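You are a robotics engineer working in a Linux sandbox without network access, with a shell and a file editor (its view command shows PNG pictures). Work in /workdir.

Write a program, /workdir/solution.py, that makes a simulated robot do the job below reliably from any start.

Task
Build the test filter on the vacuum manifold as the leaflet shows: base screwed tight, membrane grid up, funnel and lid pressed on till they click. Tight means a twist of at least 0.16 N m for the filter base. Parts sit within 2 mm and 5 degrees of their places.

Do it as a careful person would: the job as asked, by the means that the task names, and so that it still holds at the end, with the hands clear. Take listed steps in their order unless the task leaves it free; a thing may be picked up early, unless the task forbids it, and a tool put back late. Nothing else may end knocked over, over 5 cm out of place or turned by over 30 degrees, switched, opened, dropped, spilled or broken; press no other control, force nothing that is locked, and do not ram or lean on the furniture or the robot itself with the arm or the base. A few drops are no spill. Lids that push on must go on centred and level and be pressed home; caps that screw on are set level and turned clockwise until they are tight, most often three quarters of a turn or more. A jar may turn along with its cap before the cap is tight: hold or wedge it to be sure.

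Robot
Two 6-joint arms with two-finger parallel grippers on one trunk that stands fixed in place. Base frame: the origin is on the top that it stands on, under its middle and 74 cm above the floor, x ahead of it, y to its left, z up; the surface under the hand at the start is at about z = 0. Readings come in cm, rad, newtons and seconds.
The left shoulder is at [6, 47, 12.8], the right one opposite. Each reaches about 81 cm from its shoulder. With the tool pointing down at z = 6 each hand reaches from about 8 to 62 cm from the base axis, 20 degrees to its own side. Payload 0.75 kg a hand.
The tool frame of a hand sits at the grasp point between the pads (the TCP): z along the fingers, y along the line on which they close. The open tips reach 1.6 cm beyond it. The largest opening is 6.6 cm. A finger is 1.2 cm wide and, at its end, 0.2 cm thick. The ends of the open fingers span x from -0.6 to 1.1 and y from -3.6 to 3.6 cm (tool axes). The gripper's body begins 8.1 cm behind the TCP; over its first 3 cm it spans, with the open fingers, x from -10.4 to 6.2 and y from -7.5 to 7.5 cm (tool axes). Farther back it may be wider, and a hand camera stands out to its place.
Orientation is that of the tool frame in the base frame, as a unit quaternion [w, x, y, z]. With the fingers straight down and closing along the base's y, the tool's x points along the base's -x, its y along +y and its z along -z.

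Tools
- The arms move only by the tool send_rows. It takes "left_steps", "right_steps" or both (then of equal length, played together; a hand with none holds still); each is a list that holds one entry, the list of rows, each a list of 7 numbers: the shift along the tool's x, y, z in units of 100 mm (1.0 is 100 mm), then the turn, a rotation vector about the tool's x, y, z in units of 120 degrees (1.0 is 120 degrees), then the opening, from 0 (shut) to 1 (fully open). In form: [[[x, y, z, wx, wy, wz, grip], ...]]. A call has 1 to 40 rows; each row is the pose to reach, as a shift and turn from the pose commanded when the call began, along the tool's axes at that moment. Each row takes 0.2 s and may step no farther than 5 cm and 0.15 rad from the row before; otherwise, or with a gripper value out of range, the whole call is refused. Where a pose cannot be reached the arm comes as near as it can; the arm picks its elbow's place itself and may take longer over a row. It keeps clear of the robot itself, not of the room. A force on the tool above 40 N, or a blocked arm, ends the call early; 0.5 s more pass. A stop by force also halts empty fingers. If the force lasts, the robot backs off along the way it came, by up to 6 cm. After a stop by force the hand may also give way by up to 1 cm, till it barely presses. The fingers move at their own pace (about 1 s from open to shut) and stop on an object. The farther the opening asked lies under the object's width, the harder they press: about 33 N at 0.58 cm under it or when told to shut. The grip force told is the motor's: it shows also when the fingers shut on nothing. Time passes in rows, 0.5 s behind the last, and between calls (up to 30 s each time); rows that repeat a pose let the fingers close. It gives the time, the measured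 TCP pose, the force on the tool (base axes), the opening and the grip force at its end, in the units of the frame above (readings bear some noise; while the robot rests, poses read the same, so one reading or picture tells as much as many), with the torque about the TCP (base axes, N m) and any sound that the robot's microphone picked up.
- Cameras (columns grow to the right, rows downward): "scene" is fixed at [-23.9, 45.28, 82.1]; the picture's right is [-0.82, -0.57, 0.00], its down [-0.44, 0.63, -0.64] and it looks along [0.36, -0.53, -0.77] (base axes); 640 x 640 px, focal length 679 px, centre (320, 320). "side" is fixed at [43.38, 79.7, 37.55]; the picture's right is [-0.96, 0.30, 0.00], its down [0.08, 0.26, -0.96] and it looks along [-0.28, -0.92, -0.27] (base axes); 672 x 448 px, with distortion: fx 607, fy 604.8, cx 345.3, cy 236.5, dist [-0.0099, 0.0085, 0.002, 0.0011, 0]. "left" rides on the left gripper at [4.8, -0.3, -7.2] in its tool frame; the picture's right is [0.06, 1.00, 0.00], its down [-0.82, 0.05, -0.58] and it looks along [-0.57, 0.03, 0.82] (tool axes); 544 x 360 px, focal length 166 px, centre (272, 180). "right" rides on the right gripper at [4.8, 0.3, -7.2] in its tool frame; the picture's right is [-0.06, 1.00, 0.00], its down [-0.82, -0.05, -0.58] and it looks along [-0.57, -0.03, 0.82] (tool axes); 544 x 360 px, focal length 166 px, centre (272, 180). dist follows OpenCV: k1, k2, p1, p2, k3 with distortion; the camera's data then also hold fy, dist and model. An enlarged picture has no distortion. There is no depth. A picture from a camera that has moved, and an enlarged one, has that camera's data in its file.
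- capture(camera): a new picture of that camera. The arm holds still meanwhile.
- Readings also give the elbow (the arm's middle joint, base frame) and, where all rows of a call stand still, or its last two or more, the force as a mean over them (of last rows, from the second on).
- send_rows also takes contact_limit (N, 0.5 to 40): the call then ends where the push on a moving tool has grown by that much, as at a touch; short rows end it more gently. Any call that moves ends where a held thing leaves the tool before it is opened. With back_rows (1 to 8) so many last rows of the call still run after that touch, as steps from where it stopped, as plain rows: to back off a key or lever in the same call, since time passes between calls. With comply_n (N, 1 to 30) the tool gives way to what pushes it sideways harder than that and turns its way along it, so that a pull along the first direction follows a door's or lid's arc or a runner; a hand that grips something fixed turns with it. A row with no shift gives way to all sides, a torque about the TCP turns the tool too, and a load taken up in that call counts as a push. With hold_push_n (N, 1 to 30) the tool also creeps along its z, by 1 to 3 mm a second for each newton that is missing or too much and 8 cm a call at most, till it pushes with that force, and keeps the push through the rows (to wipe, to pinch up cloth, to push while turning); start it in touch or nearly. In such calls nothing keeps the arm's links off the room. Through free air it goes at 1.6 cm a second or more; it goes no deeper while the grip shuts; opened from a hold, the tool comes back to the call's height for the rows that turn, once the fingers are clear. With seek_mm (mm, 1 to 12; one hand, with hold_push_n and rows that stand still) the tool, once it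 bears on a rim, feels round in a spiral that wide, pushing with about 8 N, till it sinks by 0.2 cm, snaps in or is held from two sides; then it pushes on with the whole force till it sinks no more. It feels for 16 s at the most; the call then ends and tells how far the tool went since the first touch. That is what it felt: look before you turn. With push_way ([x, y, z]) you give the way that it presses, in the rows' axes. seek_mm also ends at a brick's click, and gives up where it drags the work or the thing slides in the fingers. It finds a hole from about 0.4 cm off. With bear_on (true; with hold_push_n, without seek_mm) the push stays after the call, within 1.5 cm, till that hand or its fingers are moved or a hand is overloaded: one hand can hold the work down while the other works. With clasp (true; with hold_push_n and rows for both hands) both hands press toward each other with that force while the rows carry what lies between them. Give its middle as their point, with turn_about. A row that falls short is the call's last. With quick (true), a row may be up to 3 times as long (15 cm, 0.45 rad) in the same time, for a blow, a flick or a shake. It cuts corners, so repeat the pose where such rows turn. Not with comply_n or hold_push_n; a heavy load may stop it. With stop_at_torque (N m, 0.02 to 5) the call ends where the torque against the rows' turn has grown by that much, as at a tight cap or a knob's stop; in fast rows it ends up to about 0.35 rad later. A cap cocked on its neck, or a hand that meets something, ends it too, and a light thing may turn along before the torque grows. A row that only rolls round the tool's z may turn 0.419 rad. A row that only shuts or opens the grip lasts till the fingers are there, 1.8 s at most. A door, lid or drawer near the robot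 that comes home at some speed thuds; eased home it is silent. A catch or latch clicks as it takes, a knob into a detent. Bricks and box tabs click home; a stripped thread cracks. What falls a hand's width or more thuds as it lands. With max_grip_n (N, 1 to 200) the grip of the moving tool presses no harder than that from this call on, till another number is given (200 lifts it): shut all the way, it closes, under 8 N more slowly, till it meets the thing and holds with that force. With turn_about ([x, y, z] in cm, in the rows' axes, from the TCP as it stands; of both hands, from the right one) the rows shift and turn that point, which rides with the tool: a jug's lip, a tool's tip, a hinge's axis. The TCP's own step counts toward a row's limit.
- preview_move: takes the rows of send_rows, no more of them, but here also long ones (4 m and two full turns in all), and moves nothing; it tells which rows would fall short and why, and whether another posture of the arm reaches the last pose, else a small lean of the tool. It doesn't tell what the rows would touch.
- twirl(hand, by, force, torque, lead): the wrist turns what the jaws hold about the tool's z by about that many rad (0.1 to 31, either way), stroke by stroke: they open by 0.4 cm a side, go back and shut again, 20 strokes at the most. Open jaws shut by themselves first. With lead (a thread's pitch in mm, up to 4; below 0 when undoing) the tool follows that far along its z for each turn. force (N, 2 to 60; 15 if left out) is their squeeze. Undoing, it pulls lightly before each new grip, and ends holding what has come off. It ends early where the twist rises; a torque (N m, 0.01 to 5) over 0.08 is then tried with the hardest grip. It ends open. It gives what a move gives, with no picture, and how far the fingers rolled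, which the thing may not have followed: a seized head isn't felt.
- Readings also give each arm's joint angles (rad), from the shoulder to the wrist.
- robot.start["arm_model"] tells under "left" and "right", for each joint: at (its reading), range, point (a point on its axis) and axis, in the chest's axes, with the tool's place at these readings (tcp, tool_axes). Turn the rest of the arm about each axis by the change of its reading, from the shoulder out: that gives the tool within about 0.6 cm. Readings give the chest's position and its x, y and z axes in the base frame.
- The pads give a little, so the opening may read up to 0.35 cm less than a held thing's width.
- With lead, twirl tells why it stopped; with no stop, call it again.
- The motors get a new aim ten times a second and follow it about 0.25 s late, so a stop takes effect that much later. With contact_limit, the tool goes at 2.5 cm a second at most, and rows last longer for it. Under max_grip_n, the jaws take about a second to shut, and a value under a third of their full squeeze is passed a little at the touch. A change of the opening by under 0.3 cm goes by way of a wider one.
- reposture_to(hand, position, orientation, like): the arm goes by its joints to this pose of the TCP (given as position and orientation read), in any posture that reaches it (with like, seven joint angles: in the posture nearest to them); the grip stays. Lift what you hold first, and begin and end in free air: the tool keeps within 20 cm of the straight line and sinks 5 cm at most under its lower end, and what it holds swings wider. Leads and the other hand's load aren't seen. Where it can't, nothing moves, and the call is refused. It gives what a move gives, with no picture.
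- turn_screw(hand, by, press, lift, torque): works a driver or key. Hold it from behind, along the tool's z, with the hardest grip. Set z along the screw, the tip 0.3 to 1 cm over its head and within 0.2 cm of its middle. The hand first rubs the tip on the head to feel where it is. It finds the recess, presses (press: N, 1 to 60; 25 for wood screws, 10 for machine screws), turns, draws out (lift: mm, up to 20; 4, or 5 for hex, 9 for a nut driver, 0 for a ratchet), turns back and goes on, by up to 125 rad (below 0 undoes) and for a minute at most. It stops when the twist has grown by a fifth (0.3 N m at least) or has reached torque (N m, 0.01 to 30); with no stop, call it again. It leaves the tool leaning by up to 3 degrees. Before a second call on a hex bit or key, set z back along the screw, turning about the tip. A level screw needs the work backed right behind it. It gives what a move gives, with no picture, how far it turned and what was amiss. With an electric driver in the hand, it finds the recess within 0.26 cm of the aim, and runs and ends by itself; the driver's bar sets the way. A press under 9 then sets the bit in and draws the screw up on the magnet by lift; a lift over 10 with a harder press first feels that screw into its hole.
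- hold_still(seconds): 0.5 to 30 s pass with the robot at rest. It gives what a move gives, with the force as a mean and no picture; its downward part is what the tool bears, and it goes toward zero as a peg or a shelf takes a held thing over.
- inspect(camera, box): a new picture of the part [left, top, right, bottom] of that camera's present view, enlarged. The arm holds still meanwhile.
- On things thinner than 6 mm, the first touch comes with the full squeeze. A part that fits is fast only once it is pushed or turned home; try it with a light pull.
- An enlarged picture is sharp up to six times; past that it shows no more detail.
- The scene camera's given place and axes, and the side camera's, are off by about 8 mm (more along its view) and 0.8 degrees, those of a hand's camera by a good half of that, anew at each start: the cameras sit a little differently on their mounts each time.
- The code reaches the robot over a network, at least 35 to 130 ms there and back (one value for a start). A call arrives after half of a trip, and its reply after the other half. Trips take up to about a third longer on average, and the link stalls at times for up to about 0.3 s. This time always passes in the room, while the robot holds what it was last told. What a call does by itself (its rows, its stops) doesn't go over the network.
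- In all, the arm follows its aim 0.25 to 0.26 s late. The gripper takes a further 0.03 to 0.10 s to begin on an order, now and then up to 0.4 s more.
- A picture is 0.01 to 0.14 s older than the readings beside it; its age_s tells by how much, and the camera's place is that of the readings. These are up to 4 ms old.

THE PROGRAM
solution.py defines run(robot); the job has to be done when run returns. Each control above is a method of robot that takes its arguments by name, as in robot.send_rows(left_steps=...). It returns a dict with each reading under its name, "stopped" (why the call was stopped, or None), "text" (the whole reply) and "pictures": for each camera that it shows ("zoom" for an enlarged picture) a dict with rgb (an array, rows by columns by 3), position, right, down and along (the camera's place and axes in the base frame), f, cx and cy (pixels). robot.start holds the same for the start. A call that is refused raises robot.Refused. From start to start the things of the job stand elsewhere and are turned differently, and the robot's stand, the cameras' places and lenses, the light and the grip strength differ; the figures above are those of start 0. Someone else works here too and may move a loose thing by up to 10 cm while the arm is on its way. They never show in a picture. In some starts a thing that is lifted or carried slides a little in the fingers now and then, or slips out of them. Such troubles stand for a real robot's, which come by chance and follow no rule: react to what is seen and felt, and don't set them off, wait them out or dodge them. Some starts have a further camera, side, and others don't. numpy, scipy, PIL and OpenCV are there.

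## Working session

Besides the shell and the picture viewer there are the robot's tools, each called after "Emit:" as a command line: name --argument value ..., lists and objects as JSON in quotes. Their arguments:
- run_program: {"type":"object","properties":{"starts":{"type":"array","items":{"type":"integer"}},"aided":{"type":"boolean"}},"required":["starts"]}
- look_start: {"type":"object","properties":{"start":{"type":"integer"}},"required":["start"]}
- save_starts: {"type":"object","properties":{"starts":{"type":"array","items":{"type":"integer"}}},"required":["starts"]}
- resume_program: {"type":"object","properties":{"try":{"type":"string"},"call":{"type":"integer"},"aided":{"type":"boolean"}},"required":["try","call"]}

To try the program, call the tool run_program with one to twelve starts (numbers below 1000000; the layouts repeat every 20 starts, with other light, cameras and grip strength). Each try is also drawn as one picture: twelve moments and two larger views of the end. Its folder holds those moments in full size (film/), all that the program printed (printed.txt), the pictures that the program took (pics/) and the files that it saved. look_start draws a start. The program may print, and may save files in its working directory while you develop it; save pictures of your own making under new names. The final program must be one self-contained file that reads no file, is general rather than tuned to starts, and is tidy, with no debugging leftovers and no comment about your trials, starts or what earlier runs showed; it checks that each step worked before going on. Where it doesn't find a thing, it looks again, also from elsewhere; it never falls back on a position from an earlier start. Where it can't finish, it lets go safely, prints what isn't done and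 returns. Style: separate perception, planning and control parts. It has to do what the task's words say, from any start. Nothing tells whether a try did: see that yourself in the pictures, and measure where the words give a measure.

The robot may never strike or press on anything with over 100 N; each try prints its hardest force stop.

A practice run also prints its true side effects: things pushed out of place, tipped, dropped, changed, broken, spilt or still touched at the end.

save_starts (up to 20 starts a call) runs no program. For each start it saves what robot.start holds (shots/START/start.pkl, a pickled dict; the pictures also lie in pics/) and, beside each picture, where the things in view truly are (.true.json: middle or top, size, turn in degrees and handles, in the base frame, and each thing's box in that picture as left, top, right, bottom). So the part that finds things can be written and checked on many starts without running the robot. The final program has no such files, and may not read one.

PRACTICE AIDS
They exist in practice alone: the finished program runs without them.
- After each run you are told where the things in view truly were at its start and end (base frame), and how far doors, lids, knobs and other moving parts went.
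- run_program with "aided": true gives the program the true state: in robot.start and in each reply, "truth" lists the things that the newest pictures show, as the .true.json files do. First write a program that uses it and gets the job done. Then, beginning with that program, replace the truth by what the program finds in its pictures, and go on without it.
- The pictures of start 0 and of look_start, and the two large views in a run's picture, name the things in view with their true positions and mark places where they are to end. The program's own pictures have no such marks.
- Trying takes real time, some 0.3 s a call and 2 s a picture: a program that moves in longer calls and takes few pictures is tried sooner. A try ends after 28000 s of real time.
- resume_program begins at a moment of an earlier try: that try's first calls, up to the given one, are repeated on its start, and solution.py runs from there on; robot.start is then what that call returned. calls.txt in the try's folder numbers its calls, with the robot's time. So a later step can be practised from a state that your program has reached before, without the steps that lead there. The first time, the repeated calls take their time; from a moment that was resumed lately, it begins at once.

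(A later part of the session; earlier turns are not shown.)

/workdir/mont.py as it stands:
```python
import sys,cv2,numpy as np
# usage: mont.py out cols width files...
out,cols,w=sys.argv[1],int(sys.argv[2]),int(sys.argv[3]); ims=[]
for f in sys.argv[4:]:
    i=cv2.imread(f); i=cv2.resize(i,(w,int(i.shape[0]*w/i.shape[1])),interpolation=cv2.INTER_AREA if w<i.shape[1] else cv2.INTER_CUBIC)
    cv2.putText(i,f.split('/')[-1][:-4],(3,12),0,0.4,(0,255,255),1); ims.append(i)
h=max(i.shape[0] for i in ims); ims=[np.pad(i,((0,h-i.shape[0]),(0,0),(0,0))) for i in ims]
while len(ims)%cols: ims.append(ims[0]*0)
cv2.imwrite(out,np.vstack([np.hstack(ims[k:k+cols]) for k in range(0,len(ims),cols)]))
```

```bash
cd /workdir && head -120 runs/010_start0/log.txt | cut -c1-330
```

```text
[3] f001_run sup 0.86 n 83 pos [24.25 41.61 29.92] d [-0.   -0.34 -0.03] tilt [175.71  37.27]
[6] f002_run sup 1.00 n 96 pos [ 24.78 -41.72  29.66] d [ 0.52  0.25 -0.25] tilt [-175.5    36.99]
[8] preview_move {} | None ['left hand would fall short: row 7, 8 (row 7: joint 5 at its end (1 is at the shoulder); short by 6.7 cm and 0.087 rad; another posture of the arm reaches the last pose)']     
[9] preview_move {} | None ['left hand would fall short: row 7, 8, 9 (row 7: joint 5 at its end (1 is at the shoulder); short by 1.0 cm and 0.0 rad; another posture of the arm reaches the last pose)']     
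[10] preview_move {} | None ['left hand would fall short: row 9, 10 (row 9: joint 5 at its end (1 is at the shoulder); short by 6.7 cm and 0.07 rad; another posture of the arm reaches the last pose)']     
[11] preview_move {} | None ['left hand would fall short: row 9, 10 (row 9: joint 5 at its end (1 is at the shoulder); short by 6.2 cm and 0.105 rad; another posture of the arm reaches the last pose)']     
[12] preview_move {} | None ['left hand would fall short: row 7, 8, 9 (row 7: joint 5 at its end (1 is at the shoulder); short by 7.8 cm and 0.07 rad; another posture of the arm reaches the last pose)']     
[13] preview_move {} | None ['left hand would fall short: row 8, 9, 10, 11 (row 8: joint 5 at its end (1 is at the shoulder); short by 5.6 cm and 0.087 rad; another posture of the arm reaches the last pose)']     
[14] preview_move {} | None ['left hand would fall short: row 6, 7, 8, 9 (row 6: joint 5 at its end (1 is at the shoulder); short by 1.9 cm and 0.017 rad; another posture of the arm reaches the last pose)']     
[15] preview_move {} | None ['left hand would fall short: row 7, 8, 9, 10 (row 7: joint 5 at its end (1 is at the shoulder); short by 4.1 cm and 0.052 rad; another posture of the arm reaches the last pose)']     
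[16] preview_move {} | None ['left hand would fall short: row 8, 9, 10, 11 (row 8: joint 5 at its end (1 is at the shoulder); short by 1.9 cm and 0.017 rad; another posture of the arm reaches the last pose)']     
[17] preview_move {} | None ['left hand would fall short: row 8, 9, 10, 11 (row 8: joint 5 at its end (1 is at the shoulder); short by 3.0 cm and 0.052 rad; another posture of the arm reaches the last pose)']     
[18] preview_move {} | None ['left hand would fall short: row 9, 10 (row 9: joint 5 at its end (1 is at the shoulder); short by 6.4 cm and 0.035 rad; another posture of the arm reaches the last pose)']     
[19] preview_move {} | None ['left hand would fall short: row 6, 7, 8, 9, 10 (row 6: joint 5 at its end (1 is at the shoulder); short by 3.0 cm and 0.035 rad; another posture of the arm reaches the last pose)']     
[19] no route
[20] f003_fit_plate sup 1.00 n 52 pos [16.54 -4.92 -0.71] d [-1.66  0.58 -0.71] tilt [-0.62  1.  ]
[25] f004_fit_plate sup 1.00 n 156 pos [17.34 -3.94 -0.05] d [-0.86  1.56 -0.05] tilt [1.84 0.49]
[27] ===== base
[28] send_rows {'max_grip_n': 200} | None [] [24.01, -42.52, 29.98] [4.1, 2.0, 2.8] [-0.02, -0.29, -0.06] 6.6 0.1
[29] grasp right [5.79 0.  ]
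[32] f005_fit_part sup 0.82 n 182 pos [ 28.31 -18.39  -0.  ] d [-0.29  0.91 -0.  ] tilt [2.04 0.21]
[34] settle (0.08, 0.12) {} True 1 err mm [-0.37  0.28  0.02] deg 0.3
[35] f006_fit_part sup 0.75 n 166 pos [ 28.35 -18.55  -0.04] d [ 0.05 -0.15 -0.04] tilt [ 1.93 -0.  ]
[35] in tool [-0.1  -0.36  6.25]
[37] settle (0.08, 0.12) {} True 1 err mm [-0.63  0.47  1.01] deg 0.3
[38] f007_fit_part sup 0.75 n 167 pos [ 28.37 -18.58  -0.04] d [ 0.02 -0.03  0.  ] tilt [ 1.9  -0.04]
[38] in tool [-0.04 -0.23  5.85]
[40] settle (0.08, 0.12) {} True 1 err mm [ 0.02  0.77 -0.11] deg 0.4
[41] f008_fit_part sup 0.63 n 132 pos [ 28.37 -18.69  -0.04] d [ 0.   -0.11 -0.01] tilt [1.94 0.01]
[41] in tool [ 0.03 -0.19  2.6 ]
[42] send_rows {'max_grip_n': 200} | None [] [28.28, -18.59, 2.56] [-2.5, -4.2, 3.2] [0.27, -0.18, -0.05] 5.44 32.9
[44] f009_fit_part sup 0.54 n 95 pos [ 27.9  -18.97   2.55] d [-0.06  0.2  -0.02] tilt [0.06 1.38]
[44] held [-0.02 -0.    2.62] [ 0.21  0.24 -0.  ]
[51] settle (0.05, 0.1) {} True 5 err mm [ 0.01 -0.31 -0.5 ] deg 0.4
[52] f010_fit_plate sup 1.00 n 106 pos [17.38 -4.05 -0.09] d [ 0.04 -0.11 -0.03] tilt [1.95 0.34]
[53] f011_fit_part sup 0.53 n 93 pos [17.44 -4.32 10.81] d [0.01 0.   0.02] tilt [1.57 0.62]
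[53] held [-0.02 -0.    2.6 ] part in seat [ 0.11  0.   10.88] truth {'name': 'filter base', 'centre': [17.9, -4.9, 12.6], 'size': [5.8, 5.8, 3.6], 'yaw': 134.0, 'tilt': 0, 'foot_top_z': [10.8, 14.4]}
[62] settle (0.05, 0.1) {} True 9 err mm [-0.13 -0.42 -0.06] deg 0.4
[63] f012_fit_plate sup 0.99 n 102 pos [17.41 -4.1  -0.08] d [ 0.04 -0.05  0.01] tilt [2.29 0.31]
[64] f013_fit_part sup 0.54 n 95 pos [17.44 -4.44  9.43] d [ 0.02 -0.01  0.01] tilt [1.56 0.68]
[64] held [-0.03 -0.02  2.61] part in seat [0.06 0.04 9.5 ] truth {'name': 'filter base', 'centre': [17.9, -5.0, 11.2], 'size': [5.8, 5.8, 3.6], 'yaw': 134.0, 'tilt': 0, 'foot_top_z': [9.4, 13.1]}
[74] settle (0.05, 0.1) {} True 10 err mm [ 0.4   0.23 -0.15] deg 0.7
[75] f014_fit_plate sup 0.99 n 102 pos [17.4  -4.13 -0.07] d [-0.01 -0.03  0.01] tilt [2.48 0.33]
[76] f015_fit_part sup 0.53 n 94 pos [17.52 -4.48  9.15] d [ 0.01 -0.01  0.02] tilt [1.61 0.6 ]
[76] held [-0.03 -0.02  2.6 ] part in seat [ 0.07 -0.05  9.21] truth {'name': 'filter base', 'centre': [18.0, -5.1, 10.9], 'size': [5.8, 5.8, 3.6], 'yaw': 134.0, 'tilt': 0, 'foot_top_z': [9.1, 12.8]}
[76] HOVER
[77] send_rows {'hold_push_n': 5} | None [] [17.44, -4.5, 11.03] [0.7, 3.2, 3.6] [-0.29, 0.02, 0.0] 5.44 32.7
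[78] f016_fit_part sup 0.55 n 96 pos [17.48 -4.39  8.39] d [ 0.03 -0.   -0.02] tilt [2.3 0.4]
[78] {'name': 'filter base', 'centre': [18.0, -5.0, 10.2], 'size': [5.8, 5.8, 3.6], 'yaw': 134.0, 'tilt': 1, 'foot_top_z': [8.4, 12.0]}
[79] twirl {'hand': 'right', 'by': 12.0, 'force': 15, 'torque': 0.25, 'lead': 2.0} | None ['fingers rolled: 5.201', 'strokes: 4'] [17.68, -4.29, 10.87] [1.9, 5.1, 2.5] [-0.26, 0.15, -0.03] 6.6 0.1
[80] f017_fit_part sup 0.59 n 125 pos [17.32 -4.28  8.01] d [-0.33 -0.08 -0.24] tilt [1.99 0.63]
[80] {'name': 'filter base', 'centre': [18.0, -5.0, 9.8], 'size': [5.8, 5.8, 3.6], 'yaw': -162.0, 'tilt': 0, 'foot_top_z': [8.0, 11.6]}
[81] send_rows {'max_grip_n': 200} | None [] [17.67, -4.3, 10.84] [1.6, 3.9, 2.3] [-0.25, 0.14, 0.04] 6.6 0.0
[83] f018_fit_plate sup 0.62 n 97 pos [17.21 -4.02  0.  ] d [-0.19  0.12  0.07] tilt [1.51 0.12]
[84] f019_fit_part sup 0.63 n 139 pos [17.28 -4.26  8.  ] d [ 0.05 -0.03  0.2 ] tilt [1.75 0.67]
[84] placed [-0.03 -0.05  8.  ] {'name': 'filter base', 'centre': [18.0, -5.0, 9.8], 'size': [5.8, 5.8, 3.6], 'yaw': -162.0, 'tilt': 0, 'foot_top_z': [8.0, 11.6]}
[87] ===== disc
[88] send_rows {'max_grip_n': 200} | None [] [23.76, 42.11, 30.12] [-0.1, 0.4, 0.4] [0.02, 0.01, 0.02] 6.6 0.0
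[89] grasp left [-29.77   0.  ]
[92] f020_fit_part sup 0.51 n 38 pos [31.39 22.41 -0.38] d [ 0.19  0.41 -0.38] tilt [0.54 0.99]
[97] settle (0.08, 0.12) {} True 4 err mm [-0.29  0.61 -0.7 ] deg 0.3
[98] f021_fit_part sup 0.72 n 53 pos [31.52 22.25 -0.46] d [ 0.12 -0.16 -0.08] tilt [0.55 1.01]
[98] in tool [-0.22 -0.08  3.67]
[103] settle (0.08, 0.12) {} True 4 err mm [ 0.79  0.08 -0.31] deg 0.4
[104] f022_fit_part sup 0.73 n 54 pos [31.49 22.27 -0.41] d [-0.03  0.02  0.05] tilt [0.39 1.22]
[104] in tool [ 0.06 -0.01  3.09]
[117] settle (0.08, 0.12) {} False 12 err mm [-0.32  1.05  1.07] deg 1.0
[118] f023_fit_part sup 0.61 n 45 pos [31.55 22.21 -0.41] d [ 0.06 -0.06 -0.01] tilt [0.37 1.86]
[118] in tool [-0.09 -0.07  2.04]
[119] send_rows {'max_grip_n': 200} | stopped in row 1 (left hand): the force on the tool passed its limit at 48 N (the readings are from after the stop); the commanded pose is now the measured one ['stops so far: 1, the hardest at 48 N', 'stopped in row 1 (left hand): the force on the tool passed its limit at 48 N (the readings
[120] send_rows {} | None ['stops so far: 1, the hardest at 48 N'] [31.36, 22.9, 4.54] [-0.7, 0.2, -6.9] [-0.17, -0.16, 0.01] 4.04 33.2
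[121] f024_fit_part sup 0.76 n 45 pos [31.57 22.77  2.49] d [ 0.26 -0.14  0.04] tilt [2.68 3.85]
[121] held [-0.32 -0.03  2.03] [ 0.17  2.5  -0.  ]
[123] send_rows {} | None ['stops so far: 1, the hardest at 48 N'] [16.44, -4.54, 16.94] [-3.0, 19.2, -7.0] [-0.23, 0.02, -0.02] 4.04 33.5
[124] send_rows {} | None ['stops so far: 1, the hardest at 48 N'] [16.55, -5.02, 15.3] [0.2, -3.8, 5.3] [0.24, -0.05, 0.03] 4.04 32.9
[125] send_rows {} | None ['stops so far: 1, the hardest at 48 N'] [16.42, -4.68, 14.46] [0.4, -4.9, 3.9] [0.06, -0.06, 0.07] 4.04 32.8
[126] send_rows {} | None ['stops so far: 1, the hardest at 48 N'] [16.38, -4.53, 14.54] [-3.0, 14.1, -2.8] [-0.09, -0.05, 0.01] 4.04 32.9
[127] send_rows {} | None ['stops so far: 1, the hardest at 48 N'] [16.4, -4.71, 14.7] [-3.9, 18.5, -4.4] [0.15, -0.01, 0.03] 4.04 33.2
[127] settle (0.05, 0.1) {} True 4 err mm [ 0.01  0.21 -0.12] deg 0.3
[128] f025_fit_plate sup 0.25 n 29 pos [16.52 -4.27 -0.04] d [-0.02  0.65  0.67] tilt [-0.37 -0.41]
[129] f026_fit_part sup 0.73 n 43 pos [16.73 -4.7  12.81] d [-0.05  0.05  0.12] tilt [-0.72  1.19]
[129] held [-0.28  0.02  1.91] part in seat [-0.57 -0.35 12.72] truth {'name': 'support disc', 'centre': [16.1, -5.2, 13.5], 'size': [4.2, 4.2, 1.0], 'yaw': 120.0, 'tilt': 2, 'foot_top_z': [12.9, 14.1]}
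[130] send_rows {} | None ['stops so far: 1, the hardest at 48 N'] [16.17, -4.38, 14.06] [0.9, -4.8, 3.1] [-0.04, 0.06, -0.06] 4.04 32.7
[131] send_rows {} | None ['stops so far: 1, the hardest at 48 N'] [16.08, -4.16, 13.94] [2.1, -4.6, 3.5] [-0.03, -0.04, -0.03] 4.04 32.7
[132] send_rows {} | None ['stops so far: 1, the hardest at 48 N'] [15.95, -4.14, 13.88] [1.7, -4.6, 3.6] [-0.17, 0.03, -0.05] 4.04 32.7
[133] send_rows {} | None ['stops so far: 1, the hardest at 48 N'] [15.96, -4.05, 13.84] [-1.8, 13.1, -4.0] [-0.25, 0.0, -0.01] 4.04 32.8
[134] send_rows {} | None ['stops so far: 1, the hardest at 48 N'] [16.04, -4.12, 13.85] [-2.3, 14.3, -3.6] [0.16, 0.12, -0.01] 4.04 32.6
[135] send_rows {} | None ['stops so far: 1, the hardest at 48 N'] [15.99, -4.17, 13.87] [-1.7, 10.0, -2.9] [0.21, 0.1, 0.01] 4.04 32.5
[136] send_rows {} | None ['stops so far: 1, the hardest at 48 N'] [15.93, -4.23, 13.95] [-2.4, 7.8, -3.0] [0.06, -0.04, 0.06] 4.04 32.5
[137] send_rows {} | None ['stops so far: 1, the hardest at 48 N'] [16.13, -4.22, 13.96] [-0.8, 3.8, -0.8] [-0.04, 0.06, -0.01] 4.04 32.8
[138] send_rows {} | None ['stops so far: 1, the hardest at 48 N'] [16.1, -4.22, 13.96] [0.5, -4.1, 1.1] [-0.15, -0.09, 0.0] 4.04 32.8
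[139] send_rows {} | None ['stops so far: 1, the hardest at 48 N'] [16.07, -4.04, 13.72] [1.5, -4.6, 2.2] [-0.03, -0.04, 0.01] 4.04 32.8
[140] send_rows {} | None ['stops so far: 1, the hardest at 48 N'] [15.96, -4.08, 13.85] [-2.3, 12.5, -5.8] [-0.12, -0.06, -0.01] 4.04 32.7
[141] send_rows {} | None ['stops so far: 1, the hardest at 48 N'] [15.96, -4.18, 13.89] [-0.6, 5.2, -2.6] [0.2, 0.08, 0.01] 4.04 33.0
[141] settle (0.05, 0.1) {} False 12 err mm [-0.52 -0.27 -0.85] deg 1.7
[142] f027_fit_plate sup 0.24 n 26 pos [16.49 -4.3  -0.05] d [-0.03 -0.03 -0.01] tilt [-0.37 -0.53]
[143] f028_fit_part sup 0.68 n 41 pos [16.31 -4.14 12.  ] d [-0.05  0.04  0.14] tilt [1.42 0.23]
[143] held [-0.28  0.02  1.89] part in seat [ 0.04  0.02 11.91] truth {'name': 'support disc', 'centre': [15.7, -4.6, 12.6], 'size': [4.2, 4.2, 1.0], 'yaw': 120.0, 'tilt': 3, 'foot_top_z': [12.0, 13.3]}
[144] send_rows {} | None ['stops so far: 1, the hardest at 48 N'] [15.99, -4.38, 13.75] [2.8, -13.6, 4.1] [0.26, 0.12, -0.01] 4.04 33.1
[145] send_rows {} | None ['stops so far: 1, the hardest at 48 N'] [15.95, -4.21, 13.62] [1.0, -8.6, 1.2] [-0.15, -0.08, 0.01] 4.04 33.0
[146] send_rows {} | None ['stops so far: 1, the hardest at 48 N'] [15.96, -4.09, 13.62] [0.1, -1.7, -0.5] [-0.24, -0.1, 0.0] 4.04 32.9
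[147] send_rows {} | None ['stops so far: 1, the hardest at 48 N'] [15.96, -4.1, 13.63] [-1.7, 8.1, -3.8] [0.11, -0.03, 0.01] 4.04 33.0
[148] send_rows {} | None ['stops so far: 1, the hardest at 48 N'] [15.86, -4.26, 13.66] [-1.0, 5.8, -2.1] [0.18, 0.06, 0.0] 4.04 33.5
[149] send_rows {} | None ['stops so far: 1, the hardest at 48 N'] [15.93, -4.29, 13.67] [0.2, 1.3, -0.7] [0.18, -0.04, -0.03] 4.04 33.5
[150] send_rows {} | None ['stops so far: 1, the hardest at 48 N'] [15.97, -4.2, 13.68] [-0.1, 1.5, -1.8] [-0.23, 0.02, -0.05] 4.04 32.7
[151] send_rows {} | None ['stops so far: 1, the hardest at 48 N'] [15.95, -4.21, 13.69] [0.2, -2.0, 0.2] [0.13, 0.08, 0.0] 4.04 32.8
[152] send_rows {} | None ['stops so far: 1, the hardest at 48 N'] [15.95, -4.32, 13.66] [2.4, -14.2, 4.1] [0.25, -0.03, 0.07] 4.04 33.1
[153] send_rows {} | None ['stops so far: 1, the hardest at 48 N'] [15.88, -4.2, 13.65] [0.3, -3.9, -0.6] [-0.25, -0.12, -0.04] 4.04 33.0
[154] send_rows {} | None ['stops so far: 1, the hardest at 48 N'] [16.04, -4.19, 13.6] [2.1, -13.3, 2.6] [0.26, 0.12, 0.03] 4.04 32.9
[155] send_rows {} | None ['stops so far: 1, the hardest at 48 N'] [16.04, -4.17, 13.59] [1.8, -7.1, 1.3] [-0.03, 0.03, 0.0] 4.04 33.1
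[155] settle (0.05, 0.1) {} False 12 err mm [ 0.91  0.21 -0.77] deg 1.5
[156] f029_fit_plate sup 0.25 n 27 pos [16.49 -4.28 -0.05] d [ 0.    0.02 -0.01] tilt [-0.36 -0.49]
[157] f030_fit_part sup 0.67 n 40 pos [16.41 -4.11 11.66] d [-0.05  0.04  0.13] tilt [1.4  0.23]
[157] held [-0.28  0.02  1.91] part in seat [ 0.06 -0.07 11.59] truth {'name': 'support disc', 'centre': [15.8, -4.6, 12.3], 'size': [4.2, 4.2, 1.0], 'yaw': 120.0, 'tilt': 3, 'foot_top_z': [11.7, 12.9]}
[157] HOVER
[158] send_rows {'hold_push_n': 3, 'seek_mm': 2} | None ['the left tool went since the first touch: [-0.88, -0.09, -0.08]', 'stops so far: 1, the hardest at 48 N'] [15.16, -4.26, 13.26] [-2.2, 5.2, 8.1] [-0.2, -0.15, 0.05] 4.04 33.2
[159] f031_fit_part sup 0.78 n 46 pos [15.49 -4.26 11.43] d [-0.11  0.05  0.19] tilt [-0.88 -0.82]
[159] {'name': 'support disc', 'centre': [14.9, -4.7, 12.0], 'size': [4.2, 4.2, 1.0], 'yaw': 121.0, 'tilt': 5, 'foot_top_z': [11.3, 12.8]}
[160] send_rows {'max_grip_n': 200} | None ['heard: thud', 'stops so far: 1, the hardest at 48 N'] [15.18, -4.25, 13.25] [1.1, -3.9, 2.8] [0.2, 0.08, -0.03] 5.24 0.0
[161] send_rows {} | None ['stops so far: 1, the hardest at 48 N'] [15.16, -4.07, 16.34] [-3.5, 19.1, -6.7] [-0.22, 0.0, 0.0] 5.24 0.0
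```

```bash
cd /workdir && head -60 runs/010_start3/log.txt | cut -c1-330
```

```text
[3] f001_run sup 1.00 n 96 pos [24.61 42.03 29.27] d [ 0.45  0.14 -0.71] tilt [174.15  44.84]
[6] f002_run sup 1.00 n 96 pos [ 24.17 -41.94  30.4 ] d [-0.16  0.08  0.56] tilt [ 112.34 -139.72]
[10] f003_fit_plate sup 1.00 n 156 pos [18.45  6.27 -0.4 ] d [ 0.65  1.37 -0.4 ] tilt [ 2.14 -0.26]
[13] preview_move {} | None ['right hand would fall short: row 7, 8 (row 7: joint 5 at its end (1 is at the shoulder); short by 6.2 cm and 0.07 rad; another posture of the arm reaches the last pose)']     
[14] preview_move {} | None ['right hand would fall short: row 7, 8 (row 7: joint 5 at its end (1 is at the shoulder); short by 6.5 cm and 0.052 rad; another posture of the arm reaches the last pose)']     
[15] preview_move {} | None ['right hand would fall short: row 9, 10 (row 9: joint 5 at its end (1 is at the shoulder); short by 6.6 cm and 0.07 rad; another posture of the arm reaches the last pose)']     
[16] preview_move {} | None ['right hand would fall short: row 8, 9 (row 8: joint 5 at its end (1 is at the shoulder); short by 6.1 cm and 0.122 rad; another posture of the arm reaches the last pose)']     
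[17] preview_move {} | None ['right hand would fall short: row 7, 8, 9 (row 7: joint 5 at its end (1 is at the shoulder); short by 7.5 cm and 0.07 rad; another posture of the arm reaches the last pose)']     
[18] preview_move {} | None ['right hand would fall short: row 7, 8, 9, 10 (row 7: joint 5 at its end (1 is at the shoulder); short by 5.1 cm and 0.07 rad; another posture of the arm reaches the last pose)']     
[19] preview_move {} | None ['right hand would fall short: row 6, 7, 8, 9 (row 6: joint 5 at its end (1 is at the shoulder); short by 1.1 cm and 0.017 rad; another posture of the arm reaches the last pose)']     
[20] preview_move {} | None ['right hand would fall short: row 6, 7, 8, 9 (row 6: joint 5 at its end (1 is at the shoulder); short by 1.5 cm and 0.017 rad; another posture of the arm reaches the last pose)']     
[21] preview_move {} | None ['right hand would fall short: row 8, 9, 10, 11 (row 8: joint 5 at its end (1 is at the shoulder); short by 2.0 cm and 0.017 rad; another posture of the arm reaches the last pose)']     
[22] preview_move {} | None ['right hand would fall short: row 7, 8, 9, 10 (row 7: joint 5 at its end (1 is at the shoulder); short by 0.6 cm and 0.017 rad; another posture of the arm reaches the last pose)']     
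[23] preview_move {} | None ['right hand would fall short: row 9, 10 (row 9: joint 5 at its end (1 is at the shoulder); short by 6.1 cm and 0.035 rad; another posture of the arm reaches the last pose)']     
[24] preview_move {} | None ['right hand would fall short: row 6, 7, 8, 9, 10 (row 6: joint 5 at its end (1 is at the shoulder); short by 2.6 cm and 0.017 rad; another posture of the arm reaches the last pose)']     
[24] no route
[25] f004_fit_plate sup 1.00 n 59 pos [18.68  4.44 -0.39] d [ 0.88 -0.46 -0.39] tilt [ 0.56 -0.69]
[27] ===== base
[28] send_rows {'max_grip_n': 200} | None [] [24.01, -41.98, 29.96] [3.2, 0.3, -0.4] [-0.07, -0.08, 0.01] 6.61 0.2
[29] grasp right [42.26  0.  ]
[32] f005_fit_part sup 0.85 n 190 pos [ 29.72 -10.32   0.07] d [ 0.12 -0.02  0.07] tilt [ 0.05 -1.09]
[34] settle (0.08, 0.12) {} True 1 err mm [ 0.43 -0.2   0.59] deg 0.0
[35] f006_fit_part sup 0.00 n 0 pos [ 29.72 -10.32   0.07] d [0. 0. 0.] tilt [ 0.05 -1.09]
[35] in tool [-0.03  0.03  6.38]
[37] settle (0.08, 0.12) {} True 1 err mm [-0.17  0.2  -0.31] deg 0.0
[38] f007_fit_part sup 0.00 n 0 pos [ 29.72 -10.32   0.07] d [0. 0. 0.] tilt [ 0.05 -1.09]
[38] in tool [-0.08 -0.04  5.78]
[40] settle (0.08, 0.12) {} True 1 err mm [ 0.23 -0.6  -1.01] deg 0.2
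[41] f008_fit_part sup 0.02 n 5 pos [ 29.82 -10.25   0.07] d [ 0.1   0.07 -0.  ] tilt [ 0.01 -1.01]
[41] in tool [-0.22  0.03  2.57]
[42] send_rows {'max_grip_n': 200} | None [] [29.74, -10.46, 2.44] [1.3, 2.6, 2.3] [-0.19, 0.02, 0.01] 0.0 24.1
[44] f009_fit_part sup 0.00 n 0 pos [ 29.55 -10.72   2.46] d [0. 0. 0.] tilt [-1.68  0.18]
[44] held [-0.16  0.14  2.37] [-0.25  0.37  0.  ]
[51] settle (0.05, 0.1) {} True 5 err mm [ 0.15 -0.19 -0.9 ] deg 0.4
[52] f010_fit_plate sup 1.00 n 112 pos [18.13  5.14 -0.08] d [-0.55  0.7   0.31] tilt [ 0.33 -0.87]
[53] f011_fit_part sup 0.04 n 3 pos [18.5   4.32 10.46] d [-0.02  0.   -0.01] tilt [ 0.92 -0.78]
[53] held [-0.14  0.14  2.38] part in seat [-0.76 -0.55 10.53] truth {'name': 'filter base', 'centre': [33.1, -1.3, 1.8], 'size': [5.8, 5.8, 3.6], 'yaw': -117.0, 'tilt': 0, 'foot_top_z': [0.0, 3.6]}
[65] settle (0.05, 0.1) {} False 12 err mm [0.26 0.16 0.19] deg 1.1
[66] f012_fit_plate sup 1.00 n 110 pos [18.09  5.13 -0.07] d [-0.03 -0.01  0.01] tilt [ 0.22 -0.81]
[67] f013_fit_part sup 0.03 n 2 pos [17.98  5.15  9.49] d [-0.01  0.01 -0.  ] tilt [ 1.44 -0.96]
[67] held [-0.14  0.15  2.38] part in seat [ 0.04 -0.03  9.56] truth {'name': 'filter base', 'centre': [33.1, -1.3, 1.8], 'size': [5.8, 5.8, 3.6], 'yaw': -117.0, 'tilt': 0, 'foot_top_z': [0.0, 3.6]}
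[79] settle (0.05, 0.1) {} False 12 err mm [-0.79  0.42  0.1 ] deg 0.9
[80] f014_fit_plate sup 1.00 n 109 pos [18.11  5.15 -0.05] d [0.01 0.02 0.02] tilt [ 0.31 -0.85]
[81] f015_fit_part sup 0.03 n 2 pos [17.86  5.14  9.22] d [-0.01 -0.03  0.01] tilt [ 1.21 -0.9 ]
[81] held [-0.14  0.12  2.36] part in seat [0.07 0.1  9.28] truth {'name': 'filter base', 'centre': [33.1, -1.3, 1.8], 'size': [5.8, 5.8, 3.6], 'yaw': -117.0, 'tilt': 0, 'foot_top_z': [0.0, 3.6]}
[81] HOVER
[82] send_rows {'hold_push_n': 5} | None [] [17.72, 5.24, 10.66] [1.0, 3.8, 3.5] [-0.21, 0.1, -0.03] 0.0 24.3
[83] f016_fit_part sup 0.04 n 3 pos [17.93  5.45  8.29] d [-0.01 -0.   -0.  ] tilt [ 1.97 -1.15]
[83] {'name': 'filter base', 'centre': [33.1, -1.3, 1.8], 'size': [5.8, 5.8, 3.6], 'yaw': -117.0, 'tilt': 0, 'foot_top_z': [0.0, 3.6]}
[84] twirl {'hand': 'right', 'by': 12.0, 'force': 15, 'torque': 0.25, 'lead': 2.0} | the jaws are shut, and hold nothing ['fingers rolled: 0.0', 'strokes: 0', 'stopped: the jaws are shut, and hold nothing'] [17.74, 5.24, 10.58] [0.2, 2.2, 2.8] [-0.2, 0.08, -0.04] 0.0 24.0
[85] f017_fit_part sup 0.03 n 2 pos [17.96  5.49  8.22] d [-0.    0.04 -0.  ] tilt [ 1.76 -1.13]
[85] {'name': 'filter base', 'centre': [33.1, -1.3, 1.8], 'size': [5.8, 5.8, 3.6], 'yaw': -117.0, 'tilt': 0, 'foot_top_z': [0.0, 3.6]}
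[86] send_rows {'max_grip_n': 200} | None [] [17.72, 5.24, 10.53] [-0.5, -1.3, 2.4] [-0.11, 0.06, 0.01] 6.57 0.1
[88] f018_fit_plate sup 1.00 n 143 pos [18.13  5.15 -0.05] d [ 0.02 -0.   -0.  ] tilt [ 0.25 -0.84]
[89] f019_fit_part sup 0.02 n 4 pos [17.98  5.1   7.73] d [-0.04 -0.01 -0.02] tilt [ 0.28 -0.95]
[89] placed [-0.01  0.04  7.78] {'name': 'filter base', 'centre': [33.1, -1.3, 1.8], 'size': [5.8, 5.8, 3.6], 'yaw': -117.0, 'tilt': 0, 'foot_top_z': [0.0, 3.6]}
[90] preview_move {} | None ['right hand would fall short: row 2, 3, 4 (row 2: the arm is stretched; short by 2.9 cm and 0.0 rad; another posture of the arm reaches the last pose)']     
[91] preview_move {} | None ['right hand would fall short: row 2, 3, 4 (row 2: the arm is stretched; short by 2.9 cm and 0.0 rad; another posture of the arm reaches the last pose)']     
[92] preview_move {} | None ['right hand would fall short: row 2, 3, 4 (row 2: the arm is stretched; short by 2.9 cm and 0.0 rad; another posture of the arm reaches the last pose)']     
[93] preview_move {} | None ['right hand would fall short: row 2, 3, 4 (row 2: the arm is stretched; short by 2.9 cm and 0.0 rad; another posture of the arm reaches the last pose)']     
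```

```bash
cd /workdir/runs/010_start0 && python3 ../../mont.py ../../tmp/m.png 3 640 f008* f009*.jpg f014*.jpg f015*.jpg f017*.jpg f018*.jpg f023*.jpg f024*.jpg f025*.jpg f030*.jpg 2>&1 | tail -1;  python3 ../../mont.py ../../tmp/m.png 3 640 f008*.jpg f009*.jpg f014*.jpg f015*.jpg f017*.jpg f018*.jpg f023*.jpg f024*.jpg f025*.jpg f030*.jpg f003*.jpg f019*.jpg; grep -v "^\[[0-9]*\] send_rows {} | None" log.txt | sed -n '75,200p' | cut -c1-250
```

```text
AttributeError: 'NoneType' object has no attribute 'shape'
[129] f026_fit_part sup 0.73 n 43 pos [16.73 -4.7  12.81] d [-0.05  0.05  0.12] tilt [-0.72  1.19]
[129] held [-0.28  0.02  1.91] part in seat [-0.57 -0.35 12.72] truth {'name': 'support disc', 'centre': [16.1, -5.2, 13.5], 'size': [4.2, 4.2, 1.0], 'yaw': 120.0, 'tilt': 2, 'foot_top_z': [12.9, 14.1]}
[141] settle (0.05, 0.1) {} False 12 err mm [-0.52 -0.27 -0.85] deg 1.7
[142] f027_fit_plate sup 0.24 n 26 pos [16.49 -4.3  -0.05] d [-0.03 -0.03 -0.01] tilt [-0.37 -0.53]
[143] f028_fit_part sup 0.68 n 41 pos [16.31 -4.14 12.  ] d [-0.05  0.04  0.14] tilt [1.42 0.23]
[143] held [-0.28  0.02  1.89] part in seat [ 0.04  0.02 11.91] truth {'name': 'support disc', 'centre': [15.7, -4.6, 12.6], 'size': [4.2, 4.2, 1.0], 'yaw': 120.0, 'tilt': 3, 'foot_top_z': [12.0, 13.3]}
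[155] settle (0.05, 0.1) {} False 12 err mm [ 0.91  0.21 -0.77] deg 1.5
[156] f029_fit_plate sup 0.25 n 27 pos [16.49 -4.28 -0.05] d [ 0.    0.02 -0.01] tilt [-0.36 -0.49]
[157] f030_fit_part sup 0.67 n 40 pos [16.41 -4.11 11.66] d [-0.05  0.04  0.13] tilt [1.4  0.23]
[157] held [-0.28  0.02  1.91] part in seat [ 0.06 -0.07 11.59] truth {'name': 'support disc', 'centre': [15.8, -4.6, 12.3], 'size': [4.2, 4.2, 1.0], 'yaw': 120.0, 'tilt': 3, 'foot_top_z': [11.7, 12.9]}
[157] HOVER
[158] send_rows {'hold_push_n': 3, 'seek_mm': 2} | None ['the left tool went since the first touch: [-0.88, -0.09, -0.08]', 'stops so far: 1, the hardest at 48 N'] [15.16, -4.26, 13.26] [-2.2, 5.2, 8.1] [-0.2, -0.15, 0.05] 4.04 33.2
[159] f031_fit_part sup 0.78 n 46 pos [15.49 -4.26 11.43] d [-0.11  0.05  0.19] tilt [-0.88 -0.82]
[159] {'name': 'support disc', 'centre': [14.9, -4.7, 12.0], 'size': [4.2, 4.2, 1.0], 'yaw': 121.0, 'tilt': 5, 'foot_top_z': [11.3, 12.8]}
[160] send_rows {'max_grip_n': 200} | None ['heard: thud', 'stops so far: 1, the hardest at 48 N'] [15.18, -4.25, 13.25] [1.1, -3.9, 2.8] [0.2, 0.08, -0.03] 5.24 0.0
[162] f032_fit_plate sup 0.22 n 33 pos [16.61 -4.27 -0.05] d [0.12 0.01 0.  ] tilt [-0.6  -0.53]
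[163] f033_fit_part sup 0.08 n 6 pos [16.54 -4.16 11.08] d [ 0.03 -0.    0.08] tilt [-0.56 -0.48]
[163] placed [-0.   -0.04 11.13] {'name': 'support disc', 'centre': [5.6, -4.7, 0.5], 'size': [4.2, 4.2, 1.0], 'yaw': 53.0, 'tilt': 180, 'foot_top_z': [0.0, 1.0]}
[164] preview_move {} | None ['left hand would fall short: row 2, 3 (row 2: the arm is stretched; short by 5.9 cm and 0.0 rad; another posture of the arm reaches the last pose)']     
[165] preview_move {} | None ['left hand would fall short: row 2, 3 (row 2: the arm is stretched; short by 5.9 cm and 0.0 rad; another posture of the arm reaches the last pose)']     
[166] preview_move {} | None ['left hand would fall short: row 2, 3, 4, 5 (row 2: the arm is stretched; short by 5.9 cm and 0.0 rad; another posture of the arm reaches the last pose)']     
[167] preview_move {} | None ['left hand would fall short: row 2, 3 (row 2: the arm is stretched; short by 5.9 cm and 0.0 rad; another posture of the arm reaches the last pose)']     
[168] preview_move {} | None ['left hand would fall short: row 2, 3 (row 2: the arm is stretched; short by 5.9 cm and 0.0 rad; another posture of the arm reaches the last pose)']     
[169] preview_move {} | None ['left hand would fall short: row 2, 3, 4 (row 2: the arm is stretched; short by 3.3 cm and 0.0 rad; another posture of the arm reaches the last pose)']     
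[170] preview_move {} | None ['left hand would fall short: row 2, 3, 4 (row 2: the arm is stretched; short by 3.3 cm and 0.0 rad; another posture of the arm reaches the last pose)']     
[171] preview_move {} | None ['left hand would fall short: row 2, 3, 4, 5, 6 (row 2: the arm is stretched; short by 3.3 cm and 0.0 rad; another posture of the arm reaches the last pose)']     
[172] preview_move {} | None ['left hand would fall short: row 2, 3, 4 (row 2: the arm is stretched; short by 3.3 cm and 0.0 rad; another posture of the arm reaches the last pose)']     
[173] preview_move {} | None ['left hand would fall short: row 2, 3, 4 (row 2: the arm is stretched; short by 3.3 cm and 0.0 rad; another posture of the arm reaches the last pose)']     
[174] preview_move {} | None ['left hand would fall short: row 2, 3, 4, 5 (row 2: the arm is stretched; short by 5.9 cm and 0.0 rad; another posture of the arm reaches the last pose)']     
[175] preview_move {} | None ['left hand would fall short: row 2, 3 (row 2: the arm is stretched; short by 5.9 cm and 0.0 rad; another posture of the arm reaches the last pose)']     
[175] no route
[176] ===== ring
[177] send_rows {'max_grip_n': 200} | None ['stops so far: 1, the hardest at 48 N'] [24.02, -42.69, 30.11] [-0.3, -0.1, 0.2] [-0.03, 0.0, -0.03] 6.6 0.1
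[178] grasp right [45.28  0.  ]
[181] f034_fit_part sup 0.95 n 149 pos [ 15.91 -36.     0.03] d [-0.19  0.8   0.03] tilt [ 2.41 -0.84]
[184] settle (0.08, 0.12) {} True 2 err mm [-0.56 -0.1   0.23] deg 0.3
[185] f035_fit_part sup 0.97 n 153 pos [ 15.95 -36.09  -0.04] d [ 0.04 -0.09 -0.07] tilt [ 2.31 -0.82]
[185] in tool [ 0.18 -0.16  3.77]
[192] settle (0.08, 0.12) {} True 6 err mm [-0.38 -0.67 -0.18] deg 0.7
[193] f036_fit_part sup 0.97 n 153 pos [ 16.01 -36.14  -0.05] d [ 0.06 -0.05 -0.01] tilt [ 2.09 -0.78]
[193] in tool [ 0.14 -0.08  3.17]
[199] settle (0.08, 0.12) {} True 5 err mm [ 0.24 -0.72  0.1 ] deg 0.6
[200] f037_fit_part sup 0.95 n 149 pos [ 16.02 -36.19  -0.06] d [ 0.01 -0.05 -0.01] tilt [ 2.05 -0.7 ]
[200] in tool [0.16 0.05 1.84]
[201] send_rows {'max_grip_n': 200} | None ['stops so far: 1, the hardest at 48 N'] [16.04, -36.23, 1.84] [-2.4, -4.6, -0.2] [0.02, 0.02, 0.02] 4.73 32.5
[203] f038_fit_part sup 0.98 n 132 pos [ 16.02 -36.34   3.66] d [0.05 0.05 0.02] tilt [ 1.53 -0.36]
[203] held [0.   0.02 1.88] [-0.13  0.56  0.  ]
[204] preview_move {} | None ['right hand would fall short: row 6, 7 (row 6: the arm would meet the other arm; short by 6.7 cm and 0.209 rad; no clear posture reaches the last pose from here)']     
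[205] preview_move {} | None ['right hand would fall short: row 6, 7, 8 (row 6: the arm would meet the other arm; short by 1.5 cm and 0.052 rad; no clear posture reaches the last pose from here)']     
[206] preview_move {} | None ['right hand would fall short: row 8, 9 (row 8: the arm would meet the other arm; short by 6.8 cm and 0.035 rad; no clear posture reaches the last pose from here)']     
[207] preview_move {} | None ['right hand would fall short: row 6, 7, 8, 9 (row 6: the arm would meet the other arm; short by 6.9 cm and 0.035 rad; no clear posture reaches the last pose from here)']     
[208] preview_move {} | None ['right hand would fall short: row 7, 8, 9 (row 7: the arm would meet the other arm; short by 0.4 cm and 0.0 rad; no clear posture reaches the last pose from here)']     
[209] preview_move {} | None ['right hand would fall short: row 5, 6, 7 (row 5: the arm would meet the other arm; short by 2.8 cm and 0.087 rad; no clear posture reaches the last pose from here)']     
[210] preview_move {} | None ['right hand would fall short: row 5, 6, 7, 8 (row 5: the arm would meet the other arm; short by 0.4 cm and 0.017 rad; no clear posture reaches the last pose from here)']     
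[211] preview_move {} | None ['right hand would fall short: row 7, 8, 9 (row 7: the arm would meet the other arm; short by 2.7 cm and 0.017 rad; no clear posture reaches the last pose from here)']     
[212] preview_move {} | None ['right hand would fall short: row 7, 8, 9, 10 (row 7: the arm would meet the other arm; short by 5.6 cm and 0.052 rad; no clear posture reaches the last pose from here)']     
[213] preview_move {} | None ['right hand would fall short: row 5, 6, 7, 8, 9 (row 5: the arm would meet the other arm; short by 1.5 cm and 0.0 rad; no clear posture reaches the last pose from here)']     
[214] preview_move {} | None ['right hand would fall short: row 9, 10 (row 9: the arm would meet the other arm; short by 6.2 cm and 0.035 rad; no clear posture reaches the last pose from here)']     
[215] preview_move {} | None ['right hand would fall short: row 7, 8, 9 (row 7: the arm would meet the other arm; short by 3.1 cm and 0.052 rad; no clear posture reaches the last pose from here)']     
[215] no route
[216] send_rows {} | stopped in row 33 (right hand): the force on the tool passed its limit at 40 N (the readings are from after the stop) (hand on the other arm); the commanded pose is now the measured one ['stops so far: 2, the hardest at 48 N', 's
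[217] send_rows {} | stopped in row 4 (right hand): the force on the tool passed its limit at 50 N (the readings are from after the stop) (hand on the other arm); the commanded pose is now the measured one ['stops so far: 3, the hardest at 50 N', 'st
[218] send_rows {} | stopped in row 4 (right hand): the force on the tool passed its limit at 41 N (the readings are from after the stop) (hand on the other arm); the commanded pose is now the measured one ['stops so far: 4, the hardest at 50 N', 'st
[219] send_rows {} | stopped in row 5 (right hand): the force on the tool passed its limit at 42 N (the readings are from after the stop) (hand on the other arm); the commanded pose is now the measured one ['stops so far: 5, the hardest at 50 N', 'st
[220] send_rows {} | stopped in row 4 (right hand): the force on the tool passed its limit at 40 N (the readings are from after the stop) (hand on the other arm); the commanded pose is now the measured one ['stops so far: 6, the hardest at 50 N', 'st
[221] send_rows {} | stopped in row 3 (right hand): the force on the tool passed its limit at 40 N (the readings are from after the stop) (hand on the other arm); the commanded pose is now the measured one ['stops so far: 7, the hardest at 50 N', 'st
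[223] send_rows {} | stopped in row 2 (right hand): the force on the tool passed its limit at 41 N (the readings are from after the stop) (hand on the other arm); the commanded pose is now the measured one ['stops so far: 8, the hardest at 50 N', 'st
[225] send_rows {} | stopped in row 2 (right hand): the force on the tool passed its limit at 40 N (the readings are from after the stop) (hand on the other arm); the commanded pose is now the measured one ['stops so far: 9, the hardest at 50 N', 'st
[227] send_rows {} | stopped in row 2 (right hand): the force on the tool passed its limit at 40 N (the readings are from after the stop) (hand on the other arm); the commanded pose is now the measured one ['stops so far: 10, the hardest at 50 N', 's
[227] settle (0.05, 0.1) {} False 12 err mm [  9.52 -11.06   0.32] deg 23.5
[228] f039_fit_plate sup 0.84 n 116 pos [17.56 -3.95  0.11] d [ 0.22 -0.01  0.17] tilt [ 2.07 -0.16]
[229] f040_fit_part sup 0.93 n 128 pos [18.51 -4.69 14.12] d [-0.12  0.01 -0.05] tilt [23.97 -6.81]
[229] held [0.12 0.01 1.92] part in seat [-0.25 -1.11 14.07] truth {'name': 'membrane ring', 'centre': [18.8, -5.5, 14.4], 'size': [4.9, 4.9, 1.0], 'yaw': 146.0, 'tilt': 23, 'foot_top_z': [12.8, 16.1]}
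[238] send_rows {} | stopped in row 1 (right hand): the force on the tool passed its limit at 40 N (the readings are from after the stop) (hand on the other arm); the commanded pose is now the measured one ['stops so far: 11, the hardest at 50 N', 's
[241] settle (0.05, 0.1) {} False 12 err mm [ 4.63 -3.29  2.14] deg 10.9
[242] f041_fit_plate sup 0.97 n 122 pos [17.44 -4.   -0.03] d [-0.11 -0.05 -0.14] tilt [1.97 0.28]
[243] f042_fit_part sup 0.96 n 131 pos [17.98 -4.43 12.95] d [-0.12 -0.   -0.03] tilt [11.82 -3.98]
[243] held [0.13 0.   1.9 ] part in seat [ 0.01 -0.6  13.02] truth {'name': 'membrane ring', 'centre': [18.4, -5.1, 13.4], 'size': [4.9, 4.9, 1.0], 'yaw': 143.0, 'tilt': 11, 'foot_top_z': [12.4, 14.5]}
[245] send_rows {} | stopped in row 1 (right hand): the arm was blocked (hand on the other arm); the commanded pose is now the measured one ['stops so far: 12, the hardest at 50 N', 'stopped in row 1 (right hand): the arm was blocked (hand on the oth
[251] send_rows {} | stopped in row 1 (right hand): the arm was blocked (hand on the other arm); the commanded pose is now the measured one ['stops so far: 13, the hardest at 50 N', 'stopped in row 1 (right hand): the arm was blocked (hand on the oth
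[255] settle (0.05, 0.1) {} False 12 err mm [ 3.75 -2.48  2.73] deg 9.0
[256] f043_fit_plate sup 0.97 n 121 pos [17.39 -4.01 -0.04] d [-0.05 -0.01 -0.01] tilt [1.98 0.31]
[257] f044_fit_part sup 0.98 n 132 pos [17.83 -4.4  12.57] d [-0.13  0.   -0.03] tilt [ 9.8  -2.92]
[257] held [0.13 0.01 1.91] part in seat [ 0.04 -0.51 12.63] truth {'name': 'membrane ring', 'centre': [18.3, -5.1, 13.0], 'size': [4.9, 4.9, 1.0], 'yaw': 143.0, 'tilt': 8, 'foot_top_z': [12.1, 14.0]}
[257] HOVER
[258] send_rows {'hold_push_n': 3, 'seek_mm': 2} | stopped in row 5 (right hand): it sank and bears again, or is held from two sides; the commanded pose is now the measured one ['the right tool went since the first touch: [0.3, -1.91, -0.84]', 'stops
[259] f045_fit_part sup 0.76 n 104 pos [18.23 -6.6  11.61] d [-0.09 -0.04 -0.06] tilt [ 2.34 -3.4 ]
[259] {'name': 'membrane ring', 'centre': [18.6, -7.2, 12.2], 'size': [4.9, 4.9, 1.0], 'yaw': 145.0, 'tilt': 3, 'foot_top_z': [11.6, 12.8]}
[260] send_rows {'max_grip_n': 200} | None ['stops so far: 13, the hardest at 50 N'] [18.12, -6.61, 13.53] [1.5, 2.8, 1.1] [-0.28, -0.04, -0.02] 5.92 0.0
[262] f046_fit_plate sup 0.79 n 123 pos [17.3  -4.03 -0.  ] d [-0.09 -0.02  0.03] tilt [1.86 0.43]
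[263] f047_fit_part sup 0.10 n 15 pos [17.31 -4.38 11.47] d [-0.07  0.02  0.08] tilt [1.68 0.66]
[263] placed [ 0.02  0.07 11.48] {'name': 'membrane ring', 'centre': [22.8, -16.4, 0.5], 'size': [4.9, 4.9, 1.0], 'yaw': -132.0, 'tilt': 0, 'foot_top_z': [0.0, 1.0]}
[264] preview_move {} | None ['right hand would fall short: row 1, 2, 3 (row 1: the arm would meet the other arm; short by 0.9 cm and 0.0 rad; another posture of the arm reaches the last pose)']     
[265] preview_move {} | None ['right hand would fall short: row 1, 2, 3, 4 (row 1: the arm would meet the other arm; short by 0.9 cm and 0.0 rad; another posture of the arm reaches the last pose)']     
[266] preview_move {} | None ['right hand would fall short: row 1, 2, 3, 4, 5 (row 1: the arm would meet the other arm; short by 0.9 cm and 0.0 rad; another posture of the arm reaches the last pose)']     
[267] preview_move {} | None ['right hand would fall short: row 1, 2 (row 1: the arm would meet the other arm; short by 0.9 cm and 0.0 rad; another posture of the arm reaches the last pose)']     
[268] preview_move {} | None ['right hand would fall short: row 1, 2, 4 (row 1: the arm would meet the other arm; short by 0.9 cm and 0.0 rad; another posture of the arm reaches the last pose)']     
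[269] preview_move {} | None ['right hand would fall short: row 1, 2, 3, 4, 5, 6 (row 1: the arm would meet the other arm; short by 0.9 cm and 0.0 rad; another posture of the arm reaches the last pose)']     
[270] preview_move {} | None ['right hand would fall short: row 2, 3, 4, 5, 6 (row 2: the arm would meet the other arm; short by 5.0 cm and 0.0 rad; another posture of the arm reaches the last pose)']     
[271] preview_move {} | None ['right hand would fall short: row 2, 3, 4 (row 2: the arm would meet the other arm; short by 5.0 cm and 0.0 rad; another posture of the arm reaches the last pose)']     
[272] preview_move {} | None ['right hand would fall short: row 2, 3, 4, 5, 6, 7 (row 2: the arm would meet the other arm; short by 5.0 cm and 0.0 rad; another posture of the arm reaches the last pose)']     
[273] preview_move {} | None ['right hand would fall short: row 2, 3 (row 2: the arm would meet the other arm; short by 5.0 cm and 0.0 rad; another posture of the arm reaches the last pose)']     
[274] preview_move {} | None ['right hand would fall short: row 1, 2 (row 1: the arm would meet the other arm; short by 0.9 cm and 0.0 rad; another posture of the arm reaches the last pose)']     
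[275] preview_move {} | None ['right hand would fall short: row 2, 3, 4 (row 2: the arm would meet the other arm; short by 5.0 cm and 0.0 rad; another posture of the arm reaches the last pose)']     
[275] no route
[276] ===== funnel
[277] send_rows {'max_grip_n': 200} | None ['stops so far: 13, the hardest at 50 N'] [23.52, 4.27, 20.53] [0.2, -0.8, 4.6] [-0.61, -0.16, -0.06] 6.63 0.1
[278] grasp left [-18.94   0.  ]
[281] f048_fit_part sup 0.92 n 84 pos [28.65  1.65  0.39] d [0.15 0.65 0.39] tilt [ 0.25 -0.37]
[294] settle (0.08, 0.12) {} False 12 err mm [-0.13 -0.76 -0.38] deg 1.3
[295] f049_fit_part sup 0.98 n 91 pos [28.68  1.54  0.21] d [ 0.02 -0.11 -0.18] tilt [ 0.5 -0.2]
[295] in tool [-0.19 -0.21 10.32]
[299] settle (0.08, 0.12) {} True 3 err mm [-0.05  0.55 -1.  ] deg 0.5
[300] f050_fit_part sup 0.96 n 89 pos [28.69  1.53  0.19] d [ 0.01 -0.01 -0.02] tilt [ 0.52 -0.23]
[300] in tool [-0.09 -0.15  9.62]
[313] settle (0.08, 0.12) {} False 12 err mm [-1.4   0.59 -1.56] deg 0.8
[314] f051_fit_part sup 0.97 n 72 pos [28.69  1.49  0.16] d [ 0.   -0.04 -0.03] tilt [ 0.35 -0.5 ]
[314] in tool [-0.11  0.05  6.36]
[315] send_rows {'max_grip_n': 200} | None ['stops so far: 13, the hardest at 50 N'] [28.57, 1.54, 6.51] [-5.9, 8.5, 0.0] [0.0, 0.05, -0.01] 5.66 32.8
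[317] f052_fit_part sup 0.74 n 48 pos [28.6   1.79  2.4 ] d [0.03 0.02 0.02] tilt [1.83 0.19]
[317] held [-0.1   0.03  6.33] [-0.41 -0.02  0.  ]
[318] preview_move {} | None ['left hand would fall short: row 3, 4, 5 (row 3: the arm would meet the other arm; short by 1.4 cm and 0.035 rad; no clear posture reaches the last pose from here)']     
[319] preview_move {} | None ['left hand would fall short: row 4, 5 (row 4: the arm would meet the other arm; short by 7.5 cm and 0.14 rad; no clear posture reaches the last pose from here)']     
[320] preview_move {} | None ['left hand would fall short: row 4, 5, 6 (row 4: the arm would meet the other arm; short by 3.9 cm and 0.052 rad; no clear posture reaches the last pose from here)']     
[321] preview_move {} | None ['left hand would fall short: row 3, 4, 5 (row 3: the arm is stretched; short by 2.6 cm and 0.052 rad; no clear posture reaches the last pose from here)']     
[322] preview_move {} | None ['left hand would fall short: row 3, 4, 5, 6 (row 3: the arm would meet the other arm; short by 3.1 cm and 0.0 rad; no clear posture reaches the last pose from here)']     
```

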